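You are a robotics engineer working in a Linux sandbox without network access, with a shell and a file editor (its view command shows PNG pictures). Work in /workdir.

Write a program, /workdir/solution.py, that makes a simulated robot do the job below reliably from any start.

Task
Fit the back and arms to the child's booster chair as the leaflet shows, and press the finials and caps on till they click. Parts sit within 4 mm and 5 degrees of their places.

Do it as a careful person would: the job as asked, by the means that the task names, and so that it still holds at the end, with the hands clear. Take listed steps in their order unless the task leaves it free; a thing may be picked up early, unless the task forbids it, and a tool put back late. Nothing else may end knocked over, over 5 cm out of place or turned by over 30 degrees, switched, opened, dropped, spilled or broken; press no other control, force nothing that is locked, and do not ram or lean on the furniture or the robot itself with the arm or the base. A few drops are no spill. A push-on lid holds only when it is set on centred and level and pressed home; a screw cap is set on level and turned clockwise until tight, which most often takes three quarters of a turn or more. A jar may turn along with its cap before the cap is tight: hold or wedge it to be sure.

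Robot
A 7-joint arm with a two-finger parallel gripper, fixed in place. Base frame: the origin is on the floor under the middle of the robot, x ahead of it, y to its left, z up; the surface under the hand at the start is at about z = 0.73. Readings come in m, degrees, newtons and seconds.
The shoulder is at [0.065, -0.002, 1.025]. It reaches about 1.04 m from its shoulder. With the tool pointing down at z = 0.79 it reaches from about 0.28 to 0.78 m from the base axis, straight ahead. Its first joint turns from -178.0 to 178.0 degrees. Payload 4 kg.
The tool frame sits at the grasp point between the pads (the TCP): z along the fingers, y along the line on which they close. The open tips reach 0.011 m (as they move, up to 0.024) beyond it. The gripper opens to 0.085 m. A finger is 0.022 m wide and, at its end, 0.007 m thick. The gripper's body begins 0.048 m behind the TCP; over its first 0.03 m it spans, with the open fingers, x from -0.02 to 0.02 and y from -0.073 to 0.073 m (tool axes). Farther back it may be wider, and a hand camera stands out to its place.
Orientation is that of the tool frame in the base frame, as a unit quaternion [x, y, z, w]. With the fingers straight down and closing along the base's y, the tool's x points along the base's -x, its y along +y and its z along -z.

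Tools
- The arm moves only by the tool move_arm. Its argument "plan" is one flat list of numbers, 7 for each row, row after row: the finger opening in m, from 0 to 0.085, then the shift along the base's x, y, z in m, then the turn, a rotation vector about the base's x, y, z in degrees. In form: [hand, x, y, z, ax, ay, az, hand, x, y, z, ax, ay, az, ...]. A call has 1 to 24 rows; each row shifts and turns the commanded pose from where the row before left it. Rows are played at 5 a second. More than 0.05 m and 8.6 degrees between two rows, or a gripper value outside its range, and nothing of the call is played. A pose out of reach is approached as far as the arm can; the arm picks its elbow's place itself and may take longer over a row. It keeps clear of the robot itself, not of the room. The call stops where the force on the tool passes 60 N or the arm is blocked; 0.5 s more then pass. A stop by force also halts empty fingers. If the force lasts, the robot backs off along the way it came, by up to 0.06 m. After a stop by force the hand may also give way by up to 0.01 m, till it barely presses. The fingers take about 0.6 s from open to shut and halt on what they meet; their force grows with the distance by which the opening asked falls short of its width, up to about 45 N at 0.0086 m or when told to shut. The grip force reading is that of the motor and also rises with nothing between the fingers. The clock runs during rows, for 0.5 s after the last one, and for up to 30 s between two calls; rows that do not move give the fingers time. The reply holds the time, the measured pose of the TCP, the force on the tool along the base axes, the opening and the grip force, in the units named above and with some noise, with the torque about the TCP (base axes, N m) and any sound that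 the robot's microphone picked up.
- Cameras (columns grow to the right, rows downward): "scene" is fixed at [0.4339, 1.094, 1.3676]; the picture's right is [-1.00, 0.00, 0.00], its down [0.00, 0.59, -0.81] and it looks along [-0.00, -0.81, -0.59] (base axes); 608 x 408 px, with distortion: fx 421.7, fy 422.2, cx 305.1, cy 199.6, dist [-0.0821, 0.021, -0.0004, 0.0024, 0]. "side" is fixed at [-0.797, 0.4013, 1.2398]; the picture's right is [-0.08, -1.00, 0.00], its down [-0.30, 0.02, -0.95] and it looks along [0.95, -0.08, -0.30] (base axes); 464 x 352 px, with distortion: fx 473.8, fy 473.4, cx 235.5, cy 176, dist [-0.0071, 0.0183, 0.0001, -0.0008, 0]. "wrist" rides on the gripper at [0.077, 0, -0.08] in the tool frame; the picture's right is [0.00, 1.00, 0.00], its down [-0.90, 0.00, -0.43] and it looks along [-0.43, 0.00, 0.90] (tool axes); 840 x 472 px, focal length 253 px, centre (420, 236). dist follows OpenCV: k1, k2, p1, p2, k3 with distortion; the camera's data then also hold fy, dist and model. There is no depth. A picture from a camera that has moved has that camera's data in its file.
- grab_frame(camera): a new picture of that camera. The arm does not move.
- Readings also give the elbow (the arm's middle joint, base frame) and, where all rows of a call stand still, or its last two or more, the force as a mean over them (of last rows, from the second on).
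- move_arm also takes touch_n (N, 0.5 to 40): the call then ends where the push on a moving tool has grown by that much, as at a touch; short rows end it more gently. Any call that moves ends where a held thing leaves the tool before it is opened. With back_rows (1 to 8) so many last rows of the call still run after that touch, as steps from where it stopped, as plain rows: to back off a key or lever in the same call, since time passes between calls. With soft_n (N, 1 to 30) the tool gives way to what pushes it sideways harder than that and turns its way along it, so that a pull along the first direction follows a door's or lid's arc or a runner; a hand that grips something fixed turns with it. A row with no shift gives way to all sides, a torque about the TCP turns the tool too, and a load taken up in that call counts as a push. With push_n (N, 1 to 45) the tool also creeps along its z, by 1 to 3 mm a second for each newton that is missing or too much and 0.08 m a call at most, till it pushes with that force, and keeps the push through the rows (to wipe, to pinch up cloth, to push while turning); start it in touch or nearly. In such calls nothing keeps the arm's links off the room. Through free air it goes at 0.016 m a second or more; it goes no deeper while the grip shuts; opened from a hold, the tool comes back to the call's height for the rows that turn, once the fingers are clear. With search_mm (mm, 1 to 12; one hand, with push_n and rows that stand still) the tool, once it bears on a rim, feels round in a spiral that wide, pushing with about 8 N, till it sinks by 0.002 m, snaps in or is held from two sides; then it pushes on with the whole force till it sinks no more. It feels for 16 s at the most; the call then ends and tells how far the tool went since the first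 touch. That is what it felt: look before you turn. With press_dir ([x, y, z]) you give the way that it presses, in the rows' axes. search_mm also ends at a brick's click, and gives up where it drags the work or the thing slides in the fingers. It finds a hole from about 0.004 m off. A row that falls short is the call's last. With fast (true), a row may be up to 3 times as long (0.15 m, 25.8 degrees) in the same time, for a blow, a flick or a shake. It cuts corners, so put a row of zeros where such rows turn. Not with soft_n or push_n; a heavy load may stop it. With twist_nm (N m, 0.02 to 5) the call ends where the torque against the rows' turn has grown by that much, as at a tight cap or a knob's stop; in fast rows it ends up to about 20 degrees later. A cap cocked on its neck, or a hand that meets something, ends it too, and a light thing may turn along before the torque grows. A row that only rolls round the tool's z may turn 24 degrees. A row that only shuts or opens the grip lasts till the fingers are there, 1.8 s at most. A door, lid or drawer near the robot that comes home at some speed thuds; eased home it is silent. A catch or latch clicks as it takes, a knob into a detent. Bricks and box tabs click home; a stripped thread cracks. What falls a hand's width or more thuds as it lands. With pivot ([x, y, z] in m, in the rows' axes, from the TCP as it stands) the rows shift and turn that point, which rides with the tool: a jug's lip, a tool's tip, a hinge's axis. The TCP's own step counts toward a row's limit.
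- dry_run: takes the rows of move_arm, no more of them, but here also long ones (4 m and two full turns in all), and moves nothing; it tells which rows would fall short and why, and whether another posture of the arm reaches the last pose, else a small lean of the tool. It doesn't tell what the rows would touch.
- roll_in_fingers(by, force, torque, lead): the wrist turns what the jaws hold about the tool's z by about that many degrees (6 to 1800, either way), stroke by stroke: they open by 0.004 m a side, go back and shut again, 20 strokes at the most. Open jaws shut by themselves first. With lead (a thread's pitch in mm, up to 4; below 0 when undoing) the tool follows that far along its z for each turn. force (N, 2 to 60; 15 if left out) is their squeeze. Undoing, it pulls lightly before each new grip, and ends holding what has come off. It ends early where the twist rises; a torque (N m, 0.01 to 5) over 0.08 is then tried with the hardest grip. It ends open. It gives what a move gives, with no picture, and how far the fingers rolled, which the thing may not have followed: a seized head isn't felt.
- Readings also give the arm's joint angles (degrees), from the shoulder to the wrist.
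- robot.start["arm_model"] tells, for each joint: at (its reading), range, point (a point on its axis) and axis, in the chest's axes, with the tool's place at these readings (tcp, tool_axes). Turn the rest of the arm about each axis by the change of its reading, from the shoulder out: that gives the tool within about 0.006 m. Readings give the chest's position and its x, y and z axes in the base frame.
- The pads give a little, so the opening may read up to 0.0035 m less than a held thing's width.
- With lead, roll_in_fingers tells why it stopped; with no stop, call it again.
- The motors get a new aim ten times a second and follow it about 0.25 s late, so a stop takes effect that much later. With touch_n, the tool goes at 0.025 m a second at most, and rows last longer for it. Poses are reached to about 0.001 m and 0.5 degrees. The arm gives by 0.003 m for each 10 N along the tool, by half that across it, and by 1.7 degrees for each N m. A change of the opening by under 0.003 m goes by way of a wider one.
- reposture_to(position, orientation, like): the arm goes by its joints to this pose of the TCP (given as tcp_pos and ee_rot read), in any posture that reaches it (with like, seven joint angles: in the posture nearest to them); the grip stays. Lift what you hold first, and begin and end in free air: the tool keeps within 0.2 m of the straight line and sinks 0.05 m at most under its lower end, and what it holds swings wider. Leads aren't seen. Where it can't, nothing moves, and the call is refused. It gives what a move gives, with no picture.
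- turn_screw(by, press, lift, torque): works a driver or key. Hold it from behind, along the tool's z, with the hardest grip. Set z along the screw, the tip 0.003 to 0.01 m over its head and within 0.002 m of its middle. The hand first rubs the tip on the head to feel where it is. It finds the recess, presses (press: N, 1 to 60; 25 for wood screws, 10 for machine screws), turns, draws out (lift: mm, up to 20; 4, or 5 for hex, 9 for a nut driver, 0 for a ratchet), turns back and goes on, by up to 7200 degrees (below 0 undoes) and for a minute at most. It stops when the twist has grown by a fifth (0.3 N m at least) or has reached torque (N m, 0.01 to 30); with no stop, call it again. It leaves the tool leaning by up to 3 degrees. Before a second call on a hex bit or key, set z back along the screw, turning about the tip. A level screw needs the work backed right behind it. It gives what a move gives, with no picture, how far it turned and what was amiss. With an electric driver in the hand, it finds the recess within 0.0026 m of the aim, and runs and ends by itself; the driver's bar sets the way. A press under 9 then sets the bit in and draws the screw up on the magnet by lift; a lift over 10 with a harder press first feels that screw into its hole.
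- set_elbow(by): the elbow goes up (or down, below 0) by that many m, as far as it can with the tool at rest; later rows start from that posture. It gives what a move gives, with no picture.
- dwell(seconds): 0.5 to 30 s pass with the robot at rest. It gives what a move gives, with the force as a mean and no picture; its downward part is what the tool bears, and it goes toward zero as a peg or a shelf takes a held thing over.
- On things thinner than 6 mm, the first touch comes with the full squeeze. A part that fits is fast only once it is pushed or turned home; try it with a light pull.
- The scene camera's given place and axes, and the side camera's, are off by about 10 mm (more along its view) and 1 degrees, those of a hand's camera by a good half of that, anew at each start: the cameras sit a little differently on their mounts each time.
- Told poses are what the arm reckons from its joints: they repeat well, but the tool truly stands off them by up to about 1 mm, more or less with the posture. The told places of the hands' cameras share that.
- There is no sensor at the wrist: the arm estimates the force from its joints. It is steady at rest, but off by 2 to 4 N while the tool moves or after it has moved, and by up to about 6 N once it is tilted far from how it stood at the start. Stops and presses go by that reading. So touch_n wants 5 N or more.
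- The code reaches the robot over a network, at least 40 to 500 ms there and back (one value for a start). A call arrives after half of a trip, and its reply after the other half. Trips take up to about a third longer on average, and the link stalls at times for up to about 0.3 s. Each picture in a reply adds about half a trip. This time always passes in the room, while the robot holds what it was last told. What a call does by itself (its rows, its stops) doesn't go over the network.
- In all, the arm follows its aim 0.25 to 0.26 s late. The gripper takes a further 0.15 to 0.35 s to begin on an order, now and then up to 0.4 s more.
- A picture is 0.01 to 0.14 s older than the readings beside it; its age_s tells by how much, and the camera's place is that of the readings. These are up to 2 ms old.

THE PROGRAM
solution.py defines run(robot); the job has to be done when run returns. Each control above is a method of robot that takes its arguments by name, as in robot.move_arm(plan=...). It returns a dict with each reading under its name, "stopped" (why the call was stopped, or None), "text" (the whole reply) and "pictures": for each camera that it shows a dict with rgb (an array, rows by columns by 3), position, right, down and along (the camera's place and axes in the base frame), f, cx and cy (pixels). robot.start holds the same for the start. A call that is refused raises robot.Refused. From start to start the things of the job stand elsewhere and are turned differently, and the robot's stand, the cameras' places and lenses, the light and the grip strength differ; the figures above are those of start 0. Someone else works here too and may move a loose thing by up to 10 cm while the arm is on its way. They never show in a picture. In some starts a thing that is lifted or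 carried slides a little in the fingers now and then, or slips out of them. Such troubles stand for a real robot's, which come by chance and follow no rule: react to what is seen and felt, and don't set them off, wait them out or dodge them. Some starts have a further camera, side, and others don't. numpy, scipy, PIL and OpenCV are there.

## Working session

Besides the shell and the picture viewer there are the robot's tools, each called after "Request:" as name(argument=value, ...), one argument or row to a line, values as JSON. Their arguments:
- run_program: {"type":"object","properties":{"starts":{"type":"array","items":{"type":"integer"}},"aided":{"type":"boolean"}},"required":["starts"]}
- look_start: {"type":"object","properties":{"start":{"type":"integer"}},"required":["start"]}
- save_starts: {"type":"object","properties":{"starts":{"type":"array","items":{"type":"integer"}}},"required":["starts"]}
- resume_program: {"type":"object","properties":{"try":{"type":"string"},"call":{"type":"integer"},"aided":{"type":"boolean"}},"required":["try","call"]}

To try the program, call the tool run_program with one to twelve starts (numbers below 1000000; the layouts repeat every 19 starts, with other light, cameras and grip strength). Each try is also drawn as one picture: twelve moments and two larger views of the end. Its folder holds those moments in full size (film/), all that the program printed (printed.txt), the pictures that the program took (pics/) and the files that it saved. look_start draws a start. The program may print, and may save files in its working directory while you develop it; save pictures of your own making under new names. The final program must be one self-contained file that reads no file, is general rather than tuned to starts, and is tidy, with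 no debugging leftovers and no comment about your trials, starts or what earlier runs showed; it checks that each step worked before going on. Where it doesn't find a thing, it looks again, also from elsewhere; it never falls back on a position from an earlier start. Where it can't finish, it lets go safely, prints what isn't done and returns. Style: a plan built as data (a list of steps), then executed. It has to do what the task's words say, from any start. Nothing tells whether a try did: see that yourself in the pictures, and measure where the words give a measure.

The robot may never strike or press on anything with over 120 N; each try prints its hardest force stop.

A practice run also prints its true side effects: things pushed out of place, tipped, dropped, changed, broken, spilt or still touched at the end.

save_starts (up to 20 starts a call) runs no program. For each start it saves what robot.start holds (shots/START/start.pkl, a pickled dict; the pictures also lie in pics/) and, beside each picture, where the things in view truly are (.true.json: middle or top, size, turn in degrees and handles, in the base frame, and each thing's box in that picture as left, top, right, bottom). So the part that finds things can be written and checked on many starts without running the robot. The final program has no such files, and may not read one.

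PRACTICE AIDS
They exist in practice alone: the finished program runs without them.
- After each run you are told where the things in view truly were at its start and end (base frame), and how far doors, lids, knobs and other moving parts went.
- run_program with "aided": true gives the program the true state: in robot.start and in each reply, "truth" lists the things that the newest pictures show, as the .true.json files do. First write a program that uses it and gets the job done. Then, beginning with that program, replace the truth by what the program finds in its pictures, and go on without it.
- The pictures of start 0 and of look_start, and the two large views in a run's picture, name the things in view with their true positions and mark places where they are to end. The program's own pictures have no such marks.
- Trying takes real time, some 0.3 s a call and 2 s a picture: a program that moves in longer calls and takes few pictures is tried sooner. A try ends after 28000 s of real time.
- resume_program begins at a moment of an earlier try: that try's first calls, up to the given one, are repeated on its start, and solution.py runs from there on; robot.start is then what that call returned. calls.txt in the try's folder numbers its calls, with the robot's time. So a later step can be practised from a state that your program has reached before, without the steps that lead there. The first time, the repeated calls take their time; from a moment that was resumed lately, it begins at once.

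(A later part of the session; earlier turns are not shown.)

```bash
cd /workdir; ls; wc -l src/*.py; cat w/build.sh; cat src/a_core.py src/b_shapes.py
```

```text
pics
runs
shots
solution.py
src
start0
w
  149 src/a_core.py
  183 src/b_shapes.py
   73 src/c_parts.py
  199 src/d_view.py
  127 src/e_arm.py
  280 src/f_world.py
  210 src/g_plan.py
  324 src/h_job.py
 1545 total
#!/bin/bash
# usage: build.sh 'python for run(robot) body'
cd /workdir; cat src/*.py w/tail.py > solution.py
if [ -f "$1" ]; then cat "$1" >> solution.py; else printf 'def run(robot):\n    %s\n' "${1:-dev_run(robot)}" >> solution.py; fi
python3 -c "import runpy; runpy.run_path('solution.py')" && wc -l src/*.py | tail -1
from collections import namedtuple
from contextlib import contextmanager

import cv2
import numpy as np
from scipy.spatial.transform import Rotation

UP = np.array([0.0, 0.0, 1.0])
DOWN = np.diag([1.0, -1.0, -1.0])
MM = 0.001


class Trouble(Exception):
    """A step did not work out."""


class Slipped(Trouble):
    """The part is no longer between the fingers."""


# --------------------------------------------------------------------------- geometry

def heading(degrees):
    a = np.radians(degrees)
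    return np.stack([np.cos(a), np.sin(a), np.zeros_like(a)], -1)


def bearing(v):
    return np.degrees(np.arctan2(v[..., 1], v[..., 0]))


def wrap(degrees):
    return (degrees + 180.0) % 360.0 - 180.0


def norm(v):
    return np.linalg.norm(v, axis=-1)


def dot(a, b):
    return (a * b).sum(-1)


def unit(v):
    return v / np.maximum(norm(v), 1e-12)[..., None]


def apart(a, b):
    """Level distance between two places."""
    return norm(a[..., :2] - b[..., :2])


def at_height(p, z):
    return np.array([p[0], p[1], z], float)


def turn(vector):
    """Rotation matrix of a rotation vector in degrees."""
    return cv2.Rodrigues(np.radians(np.asarray(vector, float)))[0]


def turn_between(a, b):
    """Rotation vector (degrees, base axes) that takes orientation a to b."""
    return Rotation.from_matrix(b @ a.T).as_rotvec(degrees=True)


def turn_onto(a, b):
    """The least rotation that takes direction a to direction b."""
    axis = np.cross(a, b)
    return turn(unit(axis) * np.degrees(np.arctan2(norm(axis), a @ b)))


def hand(yaw, pitch=0.0, roll=0.0):
    """Fingers down, camera toward yaw; pitch swings the tips to the camera's side, roll to tool y."""
    angles = np.stack(np.broadcast_arrays(yaw, -roll, -pitch), -1)
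    return Rotation.from_euler("ZXY", angles, degrees=True).as_matrix() @ DOWN


class Pose:
    """A place with an orientation, or an array of them."""

    def __init__(self, p=(0, 0, 0), R=None):
        self.p = np.array(p, float)
        self.R = np.eye(3) if R is None else np.array(R, float)

    @classmethod
    def flat(cls, p, yaw):
        return cls(p, hand(np.asarray(yaw, float)) @ DOWN)

    @property
    def yaw(self):
        return bearing(self.R[:, 0])

    @property
    def lean(self):
        return float(np.degrees(np.arccos(np.clip(self.R[2, 2], -1, 1))))

    def __call__(self, points):
        return np.asarray(points, float) @ self.R.T + self.p

    def __mul__(self, other):
        return Pose((self.R @ other.p[..., None])[..., 0] + self.p, self.R @ other.R)

    def __getitem__(self, index):
        return Pose(self.p[index], self.R[index])

    def inverse(self):
        return Pose(-self.R.T @ self.p, self.R.T)

    def local(self, points):
        return (np.asarray(points, float) - self.p) @ self.R

    def shifted(self, d):
        return Pose(self.p + d, self.R)

    def raised(self, dz):
        return self.shifted(np.multiply.outer(dz, UP))

    def nudged(self, d):
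        """Moved by d[:3] (m) and turned by d[3:] (degrees), both in its own axes."""
        return self * Pose(d[:3], turn(d[3:6]))

    def turned(self, rotation, about):
        return Pose(about + rotation @ (self.p - about), rotation @ self.R)

    def carry(self, balls):
        """Balls (x, y, z, radius) given in this frame, in the outer one."""
        centres = balls[:, :3] @ self.R.swapaxes(-1, -2) + self.p[..., None, :]
        return np.concatenate([centres, np.broadcast_to(balls[:, 3:], centres.shape[:-1] + (1,))], -1)


def gather(poses):
    return Pose([pose.p for pose in poses], [pose.R for pose in poses])


def rod(a, b, radius):
    """A row of balls from a to b."""
    count = int(np.ceil(norm(np.subtract(a, b)) / radius)) + 1
    return np.column_stack([np.linspace(a, b, count), np.full(count, radius)])


def behind(balls, eye, points):
    """Which of the points the balls hide from the eye."""
    to, rays = balls[:, :3] - eye, points - eye
    along = unit(rays) @ to.T
    grazing = np.sqrt(np.maximum(dot(to, to) - balls[:, 3] ** 2, 1e-9))
    return ((along > grazing) & (along < norm(rays)[..., None])).any(-1)


# --------------------------------------------------------------------------- shapes

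# What sets a surface off from the table's wood, as weights of red, green and blue.
PALE, RED, LIGHT = np.array([-1.0, 0.0, 1.0]), np.array([1.0, -1.0, 0.0]), np.full(3, 0.5)
DARK, WHITE = -LIGHT, np.array([-0.8, -2.0, 2.8])


def rim_edges(points, outward, eye):
    """Normals of the planes through the eye that touch a level rim at these points."""
    normals = unit(np.cross(np.cross(UP, outward), points - eye))
    return normals * np.sign((normals * outward).sum(1, keepdims=True))


class Lathe:
    """A turned solid round z, from (height, radius) pairs in mm."""

    def __init__(self, tint, profile):
        self.tint = tint
        self.z, self.r = np.array(profile, float).T * MM
        heights = np.linspace(self.z[0] + 0.004, self.z[-1] - 0.004, int(np.ptp(self.z) / 0.006) + 1)
        self.balls = np.array([[0, 0, z, self.radius(z + np.linspace(-3, 3, 7) * MM).max()] for z in heights])

    def radius(self, z):
        return np.interp(z, self.z, self.r)

    def distance(self, p):
        side = np.hypot(p[..., 0], p[..., 1]) - self.radius(p[..., 2])
        end = np.maximum(self.z[0] - p[..., 2], p[..., 2] - self.z[-1])
        return np.where((side > 0) & (end > 0), np.hypot(side, end), np.maximum(side, end))

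    def edges(self, eye):
        """Points and normals of the outline as seen from the eye."""
        z = np.arange(self.z[0] + 0.0005, self.z[-1], 0.0025)
        r = self.radius(z)
        slope = (self.radius(z + 1e-5) - r) / 1e-5
        cosine = (r + slope * (eye[2] - z)) / max(np.hypot(eye[0], eye[1]), 1e-6)
        z, r, slope, angle = (v[abs(cosine) < 1] for v in (z, r, slope, np.degrees(np.arccos(cosine.clip(-1, 1)))))
        points, normals = [], []
        for side in (-1, 1):
            out = heading(bearing(eye) + side * angle)
            points.append(out * r[:, None] + np.outer(z, UP))
            normals.append(unit(out - np.outer(slope, UP)))
        out = heading(np.arange(0.0, 360.0, 15.0) + bearing(eye))
        for height, radius in zip(self.z, self.r):
            points.append(out * radius + height * UP)
            normals.append(rim_edges(points[-1], out, eye))
        points, normals = np.vstack(points), np.vstack(normals)
        beside = points + 0.00025 * normals
        along = unit(beside - eye)[:, None] * (0.1 * np.linspace(-1, 1, 61) ** 3)[:, None]
        outer = self.distance(beside[:, None] + along).min(1) > 0.00015
        return points[outer], normals[outer]


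class Slab:
    """A board with round corners; sizes in mm. With solid, its sides are tinted like its top."""

    def __init__(self, tint, length, width, low, high, corner, middle=(0, 0), solid=False):
        self.tint, self.solid = tint, solid
        self.half = np.array([length, width, high - low]) * MM / 2
        self.middle = np.array([*middle, (low + high) / 2]) * MM
        core, points, outward = self.half[:2] - corner * MM, [], []
        for quarter, signs in enumerate([(1, 1), (-1, 1), (-1, -1), (1, -1)]):
            a, b = np.r_[core * signs, 0], np.r_[core * (-signs[1], signs[0]), 0]
            straight = np.linspace(a, b, int(norm(a - b) / 0.004) + 2)
            points += [a] * 3 + list(straight)
            outward += list(heading(90.0 * quarter + np.r_[22, 45, 68, np.full(len(straight), 90)]))
        self.outward = np.array(outward)
        self.rim = np.array(points) + self.outward * corner * MM + self.middle
        radius = 1.2 * self.half.min()
        counts = np.maximum(np.round(self.half / radius * 1.3), 1).astype(int)
        steps = [np.linspace(-1, 1, n) * max(h - self.half.min(), 0) if h > radius else [0.0]
                 for h, n in zip(self.half, np.maximum(counts, 2))]
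        grid = np.stack(np.meshgrid(*steps), -1).reshape(-1, 3) + self.middle
        self.balls = np.column_stack([grid, np.full(len(grid), radius)])

    def distance(self, p):
        out = abs(p - self.middle) - self.half
        return np.linalg.norm(np.maximum(out, 0), axis=-1) + np.minimum(out.max(-1), 0)

    def edges(self, eye):
        facing = ((eye - self.rim) * self.outward).sum(1) > 0
        above = np.sign(eye[2] - self.middle[2])
        points = self.rim + np.outer(np.where(facing & self.solid, -above, above), UP) * self.half[2]
        return points, rim_edges(points, self.outward, eye)


class Hole:
    """The mouth of a hole in an upper face; sizes in mm."""
    tint = DARK

    def __init__(self, x, y, z, diameter):
        self.middle, self.radius = np.array([x, y, z]) * MM, diameter * MM / 2

    def edges(self, eye):
        out = heading(np.arange(0.0, 360.0, 15.0))[:24 * int(eye[2] > self.middle[2])]
        points = self.middle + self.radius * out
        return points, rim_edges(points, out, eye)


def sign(tint, length, width, z, inset, outset, middle=(0, 0), count=32):
    """What to search for: (inner point, outer point, tint) round an outline; sizes in mm."""
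    slab = Slab(tint, length, width, z, z + 1, min(length, width) / 2 if length == width else 2, middle)
    way = np.r_[0, np.cumsum(np.linalg.norm(np.diff(slab.rim, axis=0), axis=1))]
    return [(slab.rim[i] - inset * MM * slab.outward[i], slab.rim[i] + outset * MM * slab.outward[i], tint)
            for i in np.searchsorted(way, (np.arange(count) + 0.5) / count * way[-1])]


# A way to lie on a level surface, and the signs by which it is found; they repeat after a turn by period.
Rest = namedtuple("Rest", "signs period pose", defaults=[Pose()])


class Kind:
    """A part in its own axes: its shape, how it may lie and how it is handled.

    spins leave it alike; stages are the heights over its place (mm) at which it is lined up on its
    way down; shade is how much edges of any colour count when it is followed by eye."""

    def __init__(self, name, solids, marks=(), rests=(), grips=(), hooks=(), spins=range(0, 360, 15), stages=(), shade=0.0):
        self.name, self.solids, self.marks, self.rests, self.grips, self.hooks = name, solids, list(marks), rests, grips, hooks
        self.balls, self.round, self.shade = solids[0].balls, isinstance(solids[0], Lathe), shade
        self.spins, self.stages = Pose.flat(np.zeros((len(spins), 3)), spins), np.array(stages) * MM

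    def distance(self, points):
        return np.min([solid.distance(points) for solid in self.solids], axis=0)

    def edges(self, eye):
        found = [(*piece.edges(eye), piece.tint) for piece in self.solids + self.marks if piece.tint is not None]
        return (np.vstack([f[0] for f in found]), np.vstack([f[1] for f in found]),
                np.vstack([np.tile(f[2], (len(f[0]), 1)) for f in found]))


CAMERA = np.array([0.077, 0.0, -0.08])


def fingertip(gap):
    """How far the fingertips stand beyond the TCP at this opening."""
    return float(np.interp(gap, [0.0, 0.02, 0.04, 0.06, 0.085], [0.0243, 0.0238, 0.022, 0.0185, 0.011]))


class Grip:
    """Ways to take a part where it is this wide, as the tool in the part's axes; sizes in mm.

    The pads meet it at this height and at one of the places along it, bite short of the fingertips.
    After a rolled grasp it turns flat to the pads, which gives the hold. A rough grip only serves to move it elsewhere on the table."""

    def __init__(self, width, height, bite, pitches, places=(0,), yaws=(0,), rolls=(0,), rough=False):
        self.width, self.opening, self.rough = width * MM, (width + 18) * MM, rough
        x, yaw, pitch, roll = (v.ravel() for v in np.meshgrid(places, yaws, pitches, rolls))
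        self.depth, points = fingertip(self.width) - bite * MM, np.column_stack([x, 0 * x, 0 * x + height]) * MM
        self.grasps, self.holds = (Pose(points - self.depth * R[..., 2], R) for R in (hand(yaw, pitch, roll), hand(yaw, pitch)))
        self.costs = ((x - places[0]) / 50) ** 2


HOOK_OPENING = 0.07


def hooks(slab, depth, yaws):
    """Tool poses with both fingertips behind a side of the slab, depth (mm) below its top."""
    poses = []
    for yaw in yaws:
        for pitch in range(0, 45, 4):
            out = abs(heading(yaw)) @ slab.half + 0.008 + depth * MM * np.tan(np.radians(pitch))
            corner, R = slab.middle + out * heading(yaw) + (slab.half[2] - depth * MM) * UP, hand(yaw, pitch)
            poses.append(Pose(corner - R @ [-0.011, 0, fingertip(HOOK_OPENING)], R))
    return poses


def hand_balls(gap):
    """The gripper, its camera and the wrist as balls in the tool's axes."""
    tip, inner, shut = fingertip(gap), gap / 2, 1 - gap / 0.085
    balls = [rod((0, -0.016, -0.07), (0, 0.016, -0.07), 0.022), rod((0, 0, -0.108), (0, 0, -0.14), 0.041),
             rod((0, 0, -0.17), (0, 0, -0.31), 0.047), rod((0.056, -0.032, -0.15), (0.056, 0.032, -0.15), 0.02),
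             [[-0.04, 0, -0.097, 0.027], [0.055, 0, -0.112, 0.012], [0.083, 0, -0.092, 0.023]]]
    for side in (-1, 1):
        knuckle = (0, side * (0.06 - 0.007 * shut), -0.088 + 0.024 * shut)
        balls += [rod((0, side * (inner + 0.021), tip - 0.049), knuckle, 0.012), rod(knuckle, (0, side * 0.03, -0.085), 0.012)]
        for x in (-1, 1):
            balls += [rod((x * 0.007, side * (inner + 0.004), tip - 0.004), (x * 0.007, side * (inner + 0.004), tip - 0.02), 0.0042),
                      rod((x * 0.005, side * (inner + 0.008), tip - 0.026), (x * 0.005, side * (inner + 0.008), tip - 0.034), 0.008),
                      rod((x * 0.01, side * (inner + 0.011), tip - 0.043), (x * 0.01, side * 0.013, -0.075), 0.0095)]
    return np.vstack(balls)
```

```bash
cd /workdir; cat src/c_parts.py src/d_view.py
```

```text
# --------------------------------------------------------------------------- the kit

TABLE, RACK_TOP, SEAT_TOP = 0.73, 0.755, 0.776
POST_FOOT = [(-20, 4.5), (-18, 6), (0, 6), (0.01, 9.6), (4, 10.4), (9, 10.9), (14, 8.2), (22, 10.8), (31, 11.4),
             (38, 11.3), (52, 9.7), (63, 8.3), (68, 10.5), (74.99, 11.9)]
LEANS, ACROSS = (0, 10, -10, 20, -20, 30), (90, -90, 70, -70)


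def lying(height, tilt=0.0):
    """A turned part on its side, its lower end toward x; height (mm) is that of its origin."""
    return Pose([0, 0, height * MM], turn([0, -90 - tilt, 0]))


def peg(name, profile, grip, waist, pose):
    shape = Lathe(WHITE, profile)
    signs = [(pose([0, 0, z]), pose([0, side * (shape.radius(z) + 0.009), z]), 3 * PALE)
             for z in np.linspace(0, shape.z[-1] - 0.008, 12) for side in (-1, 1)]
    return Kind(name, [shape], rests=[Rest(signs, 360, pose)], stages=(40, 23.5),
                grips=[Grip(*grip, LEANS + (-30, -45, -60)), Grip(*waist, ACROSS, rough=True)])


def knob(name, shape, grip, tint):
    signs = sign(tint, grip[0], grip[0], grip[1], 7, 10, count=8)
    return Kind(name, [shape], rests=[Rest(signs, 0)], grips=[Grip(*grip, LEANS)], stages=(28, 16), shade=0.5)


BACK_POST = peg("back post", POST_FOOT + [(75, 7.6), (151, 7.6), (151.01, 5), (192.5, 5), (197, 2.6)],
                (15, 145, 10), (15, 95, 8), lying(11.1, -0.6))
ARM_POST = peg("arm post", POST_FOOT + [(75, 5), (95.6, 5), (99.6, 2.7)], (10, 87, 8), (22.6, 35, 8), lying(11.1, -0.6))
SPINDLE = peg("spindle", [(-20, 3), (-18, 4), (0, 4.1), (18, 5.9), (30, 6.8), (55, 7.1), (70, 6.8), (110, 5.3), (145, 4.1),
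                          (152, 4), (162.7, 1.8)], (9.2, 136, 10), (14, 58, 8), lying(8, 1))
FINIAL = knob("finial", Lathe(RED, [(0, 7.6), (2, 9.6), (5, 10.6), (10, 11.1), (14, 10.7), (17, 9.6), (19.5, 7.3), (21, 3.5)]),
              (22, 10, 7), 2.5 * RED)
CAP = knob("cap", Lathe(DARK, [(0, 10.4), (12, 10.5), (15, 9), (16.5, 4)]), (21, 9, 6), 1.8 * DARK)
BOARD = Slab(LIGHT, 195, 29.3, 0, 11.7, 9.4)
ARMREST = Kind("armrest", [BOARD], [Hole(81.7, 0, 12, 15.2), Hole(-68.1, 0, 12, 10.2)],
               [Rest(sign(3 * LIGHT, 195, 29, 12, 6, 6, count=40), 180)],
               [Grip(30, 6, 4, LEANS, (5, 20, -12, -30, -50), (0, 180)),
                Grip(30, 6, 4, LEANS + (40,), (50, 75, -75), (0, 180), rough=True)],
               hooks(BOARD, 10, (90, 270)), (0,), (138, 126, 85, 29), 0.5)
RAIL = Kind("crest rail", [Slab(RED, 248.5, 19, 1.2, 33.5, 5.7, solid=True)], [Hole(x, 0, 34, 9.7) for x in (-108, 108)],
            [Rest(sign(2.5 * RED, 249, 19, 24, 8, 16, count=40), 180)],
            [Grip(20, 22, 10, LEANS, (0, 25, -25, -50), rolls=(0, 14, -14)), Grip(20, 22, 10, LEANS, (-70, -100), rough=True)],
            spins=(0, 180), stages=(62, 50, 16), shade=0.5)
PLANK, CUSHION = Slab(LIGHT, 258.4, 228.3, -46, -1, 16), Slab(PALE, 174.3, 168.3, 0, 10, 5, (0, -18.1), solid=True)
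SEAT = Kind("seat", [PLANK, CUSHION],
            [Hole(36 * i, 92, 0, 15 if abs(i) == 3 else 12) for i in range(-3, 4)] + [Hole(x, -58, 0, 15) for x in (-108, 108)],
            [Rest(sign(2.5 * PALE, 172, 171, 8, 12, 12), 90)],
            hooks=hooks(CUSHION, 8.5, range(0, 360, 90)) + hooks(PLANK, 32, range(0, 360, 90)))
RACK = Kind("rack", [Slab(None, 237, 84, -25, 0, 2)])

# The parts in the leaflet's order, each with its place in the seat's axes.
CHAIR = [(kind, Pose.flat(np.array([x, y, z]) * MM, yaw)) for kind, row, y, z, yaw in [
    (BACK_POST, (-108, 108), 92, 0, 0), (ARM_POST, (-108, 108), -58, 0, 0), (ARMREST, (-108, 108), 10.2, 75, 90),
    (SPINDLE, (0, -36, 36, -72, 72), 92, 0, 0), (RAIL, (0,), 92, 151, 0),
    (FINIAL, (-108, 108), 92, 185, 0), (CAP, (-108, 108), -58, 87, 0)] for x in row]
PEGS, KNOBS = (BACK_POST, ARM_POST, SPINDLE), (FINIAL, CAP)
RACK_HOLES = [(kind, Pose([x * MM, y * MM, 0])) for kind, x, y in [
    (BACK_POST, 100, 24), (BACK_POST, 100, -24), (ARM_POST, -100, 24), (ARM_POST, -100, -24),
    (SPINDLE, 50, 24), (SPINDLE, 0, 24), (SPINDLE, -50, -24), (SPINDLE, 0, -24), (SPINDLE, 50, -24)]]


def rack_signs(filled):
    """Pale pegs at the holes that are filled, dark mouths at the others, on a greenish board."""
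    signs = sign(-8 * RED, 237, 84, 0, 8, 12, count=12)
    for (_, place), full in zip(RACK_HOLES, filled):
        if full:
            signs += [s for z in (24, 56) for s in sign(3 * PALE, 10, 10, z, 5, 17, place.p[:2] / MM, 3)]
        else:
            signs += sign(2 * DARK, 10, 10, 0, 5, 9, place.p[:2] / MM, 4)
    return signs


# --------------------------------------------------------------------------- pictures

class View:
    """A picture with its colours relative to the table's wood, and the camera that took it."""

    def __init__(self, picture, mount=np.zeros(6), tool=None, gap=0.0):
        axes = np.column_stack([picture["right"], picture["down"], picture["along"]])
        self.told = Pose(picture["position"], Rotation.from_matrix(axes).as_matrix())
        self.pose = self.told.nudged(mount)
        self.focal = np.array([picture["f"], picture.get("fy", picture["f"])], float)
        self.middle = np.array([picture["cx"], picture["cy"]], float) - 0.5
        self.dist = np.array(picture["dist"], float) if "dist" in picture else None
        self.tool = tool
        rgb = cv2.GaussianBlur(np.asarray(picture["rgb"], np.float32), (0, 0), 0.8)
        self.colour = rgb / self.wood(rgb[::4, ::4].reshape(-1, 3))
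        self.slopes = [cv2.Sobel(np.log(self.colour + 0.15), cv2.CV_32F, *d, ksize=1) / 2 for d in ((1, 0), (0, 1))]
        self.free = np.ones(rgb.shape[:2], np.float32)
        if tool is not None:
            balls = tool.carry(hand_balls(gap)) + [0, 0, 0, 0.001 if mount.any() else 0.005]
            balls = balls[np.linalg.norm(balls[:, :3] - self.pose.p, axis=1) > balls[:, 3] + 0.02]
            grid = np.stack(np.meshgrid(*[np.arange(1.5, n, 4) for n in rgb.shape[1::-1]]), -1)
            covered = behind(balls, self.pose.p, self.pose.p + self.rays(grid))
            self.free = cv2.resize(1 - covered.astype(np.float32), rgb.shape[1::-1])

    @staticmethod
    def wood(colours):
        r, g, b = (colours + 4).T
        orange = (r > 50) & (r > 1.4 * b) & (r > 1.1 * g) & (r < 1.8 * g) & (g > 1.1 * b)
        return np.median(colours[orange] if orange.sum() > 50 else colours, axis=0).astype(np.float32) + 1

    def pixels(self, points):
        c = self.pose.local(points)
        xy = c[..., :2] / np.maximum(c[..., 2:], 1e-3)
        if self.dist is not None:
            k1, k2, p1, p2, k3 = self.dist
            x, y = xy[..., 0], xy[..., 1]
            r2 = np.minimum(x * x + y * y, 1.5)
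            xy = xy * (1 + r2 * (k1 + r2 * (k2 + r2 * k3)))[..., None] + np.stack(
                [2 * p1 * x * y + p2 * (r2 + 2 * x * x), p1 * (r2 + 2 * y * y) + 2 * p2 * x * y], -1)
        return xy * self.focal + self.middle

    def rays(self, pixels):
        xy = (np.asarray(pixels, float) - self.middle) / self.focal
        return np.concatenate([xy, np.ones(xy.shape[:-1] + (1,))], -1) @ self.pose.R.T

    @staticmethod
    def sample(image, pixels, outside=cv2.BORDER_CONSTANT):
        flat = np.clip(pixels, -1e4, 1e4).reshape(-1, 2).astype(np.float32)
        grid = np.concatenate([flat, np.zeros((512 - len(flat) % 512, 2), np.float32)]).reshape(-1, 512, 2)
        values = cv2.remap(image, grid, None, cv2.INTER_LINEAR, borderMode=outside)
        return values.reshape((-1,) + image.shape[2:])[:len(flat)].reshape(pixels.shape[:-1] + image.shape[2:])

    def shows(self, pixels):
        return self.sample(self.free, pixels) > 0.99

    def colours(self, points):
        """The colours at these places, and whether each is in sight."""
        pixels = self.pixels(points)
        return self.sample(self.colour, pixels), self.shows(pixels)

    def outline(self, kind, pose, hidden, floor):
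        """The points of a part's outline that are in sight, with their normals, tints and pixels."""
        points, normals, tints = kind.edges(pose.local(self.pose.p))
        points, normals = pose(points), normals @ pose.R.T
        pixels = self.pixels(points)
        keep = np.zeros(len(points), bool)
        keep[np.unique(np.round(pixels / 2), axis=0, return_index=True)[1]] = True
        keep &= self.shows(pixels) & (points[:, 2] > floor)
        if hidden is not None and len(hidden):
            keep &= ~behind(hidden, self.pose.p, points)
        return points[keep], normals[keep], tints[keep], pixels[keep]

    def fall(self, places, normals, tints, shade):
        """How fast the tint falls off outward at places beside each outline point; by shade, any edge counts too."""
        (right, down), (x, y) = (self.sample(slope, places) for slope in self.slopes), unit((normals @ self.pose.R)[:, :2]).T[..., None, None]
        over, along = right * x + down * y, right * y - down * x
        fall = np.maximum(-dot(over, tints[:, None]), 0) + shade * np.maximum(abs(over @ LIGHT) - abs(along @ LIGHT), 0)
        return fall * self.shows(places)

    def rate(self, kind, pose, others, hidden, shade):
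        """For other poses close to this one, how clear an edge lies under each outline point (0 to 1)."""
        points, normals, tints, _ = self.outline(kind, pose, hidden, 0.0)
        moved = np.einsum("oij,pj->poi", others.R, pose.local(points)) + others.p
        return np.clip(self.fall(self.pixels(moved), normals, tints, shade) / 0.07, 0, 1)

    def match(self, kind, pose, reach, hidden, floor, shade):
        """Looks across the outline of a part for its edges.

        Gives for each outline point in sight its place, the pixels that it moves for a step along each
        base axis, the pixels to the edge found, how clear that edge is (0 to 1) and the pixels searched."""
        points, normals, tints, pixels = self.outline(kind, pose, hidden, floor)
        across = (normals @ self.pose.R)[:, :2]
        scale = self.focal[0] / self.pose.local(points)[:, 2] / np.maximum(norm(across), 0.2)
        span, steps = np.clip(reach * scale, 2.0, 20.0), np.linspace(-1, 1, 33)
        fall = self.fall(pixels[:, None] + unit(across)[:, None] * np.outer(span, steps)[..., None], normals, tints, shade)
        peak = (fall[:, 1:-1] >= fall[:, :-2]) & (fall[:, 1:-1] > fall[:, 2:])
        best = (np.minimum(fall[:, 1:-1], 0.25) * peak * (1 - 0.6 * steps[1:-1] ** 2)).argmax(1)
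        a, b, c = (fall[np.arange(len(fall)), best + i] for i in range(3))
        offset = (steps[best + 1] + np.clip((c - a) / np.maximum(4 * b - 2 * a - 2 * c, 1e-6), -0.5, 0.5) / 16) * span
        clear = np.clip((b - 0.02) / 0.05, 0, 1) * peak[np.arange(len(fall)), best]
        return points, normals * scale[:, None], offset, clear, span


class Fit:
    """The pose at which a part's outline lies on the edges in some views.

    doubt is how far the guess may be off along and about the axes of frame (m, degrees), by default
    the part's own; with mount, the camera's place on the hand is put right as well."""

    def __init__(self, kind, guess, views, doubt, reach=0.006, hidden=None, floor=0.0, mount=None, frame=None, shade=0.0):
        self.pose, self.frame, self.mount = guess, frame or guess, mount
        place = self.frame.inverse() * guess
        doubt = np.r_[doubt, np.zeros(6) if mount is None else [0.006] * 3 + [0.7] * 3]
        moved = np.r_[np.zeros(6), np.zeros(6) if mount is None else mount]
        for reach in (*np.geomspace(reach, 0.0012, 5), 0.0012):
            found = [self.rows(kind, view, reach, hidden, floor, shade) for view in views]
            rows, offset, clear, span = (np.concatenate(column) for column in zip(*found))
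            upright = np.minimum(abs(rows[:, :3] @ self.frame.R[2]) * MM, 1.0) ** 2
            rows, prior = rows * doubt, moved / np.where(doubt > 0, doubt, 1)
            step, left = np.zeros(12), offset
            for width in (1.0, 0.5, 0.3, 0.25):
                weight = clear / (1 + (left / (width * span)) ** 2) ** 2
                info = rows.T @ (rows * weight[:, None]) + np.eye(12)
                step = np.linalg.solve(info, rows.T @ (weight * offset) - prior)
                left = offset - rows @ step
            moved = moved + step * doubt
            self.frame = self.frame.nudged(step[:6] * doubt[:6])
            self.pose = self.frame * place
            if mount is not None:
                self.mount = moved[6:]
                for view in views:
                    view.pose = view.told.nudged(self.mount)
        self.count, found = len(left), clear * (abs(left) < np.maximum(0.5 * span, 1.0))
        self.support = found.sum() / max(self.count, 20)
        self.ends = found @ upright / (upright.sum() + 2)
        self.spread = np.sqrt(np.diag(np.linalg.inv(info)))[:6] * doubt[:6]

    def rows(self, kind, view, *how):
        points, push, *rest = view.match(kind, self.pose, *how)
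        rows = [np.hstack([push @ frame.R, np.radians(np.cross(points - frame.p, push)) @ frame.R]) * sign
                for frame, sign in ((self.frame, 1), (view.pose, -1))]
        return np.hstack(rows), *rest


class Chart:
    """What some views show on level planes, on a square grid."""

    def __init__(self, views, middle, half, cell):
        self.views, self.cell, self.corner, self.layers = views, cell, np.asarray(middle[:2], float) - half, {}
        steps = np.arange(int(2 * half / cell) + 1) * cell
        self.xy = np.stack(np.meshgrid(steps, steps), -1) + self.corner

    def points(self, z):
        return np.dstack([self.xy, np.full(self.xy.shape[:2], z)])

    def read(self, grid, points):
        return View.sample(grid, (points[..., :2] - self.corner) / self.cell, cv2.BORDER_REPLICATE)

    def stack(self, z):
        """The log colours in each view, NaN where it shows nothing."""
        seen = [view.colours(self.points(z)) for view in self.views]
        return np.array([np.where(shown[..., None], np.log((c + 0.15) / 1.15), np.nan) for c, shown in seen], np.float32)

    def layer(self, z):
        """The median over the views; the table's colour where none shows anything."""
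        key = round(z / 0.004)
        if key not in self.layers:
            stack = np.sort(self.stack(z), axis=0)
            count = np.isfinite(stack).sum(0, keepdims=True)
            middle = sum(np.take_along_axis(stack, np.maximum(i, 0), 0)[0] for i in ((count - 1) // 2, count // 2)) / 2
            self.layers[key] = np.nan_to_num(middle)
        return self.layers[key]

    def search(self, signs, period, z, allowed=True, most=4):
        """The level poses at height z where the signs show best, as (score up to 1, pose)."""
        pad = int(max(norm(outer[:2]) for _, outer, _ in signs) / self.cell) + 2
        size, planes = len(self.xy), {}

        def shifted(point, tint, R):
            key = (round(point[2] / 0.004), *tint)
            if key not in planes:
                planes[key] = np.pad(self.layer(z + point[2]) @ tint.astype(np.float32), pad, "edge")
            x, y = pad + np.round((R @ point)[:2] / self.cell).astype(int)
            return planes[key][y:y + size, x:x + size]

        best, yaws = np.zeros((size, size), np.float32), np.zeros((size, size))
        for yaw in np.arange(0, max(period, 1), 4.0):
            R = turn([0, 0, yaw])
            score = sum(np.clip(shifted(a, tint, R) - shifted(b, tint, R), -0.5, 1) for a, b, tint in signs) / len(signs)
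            yaws[score > best] = yaw
            best = np.maximum(best, score)
        best, found = best * allowed, []
        while len(found) < most and best.max() > 0.3:
            at = np.unravel_index(cv2.GaussianBlur(best, (3, 3), 0).argmax(), best.shape)
            found.append((float(best[at]), Pose.flat(at_height(self.xy[at], z), yaws[at])))
            best[np.linalg.norm(self.xy - self.xy[at], axis=-1) < 0.02] = 0
        return found
```

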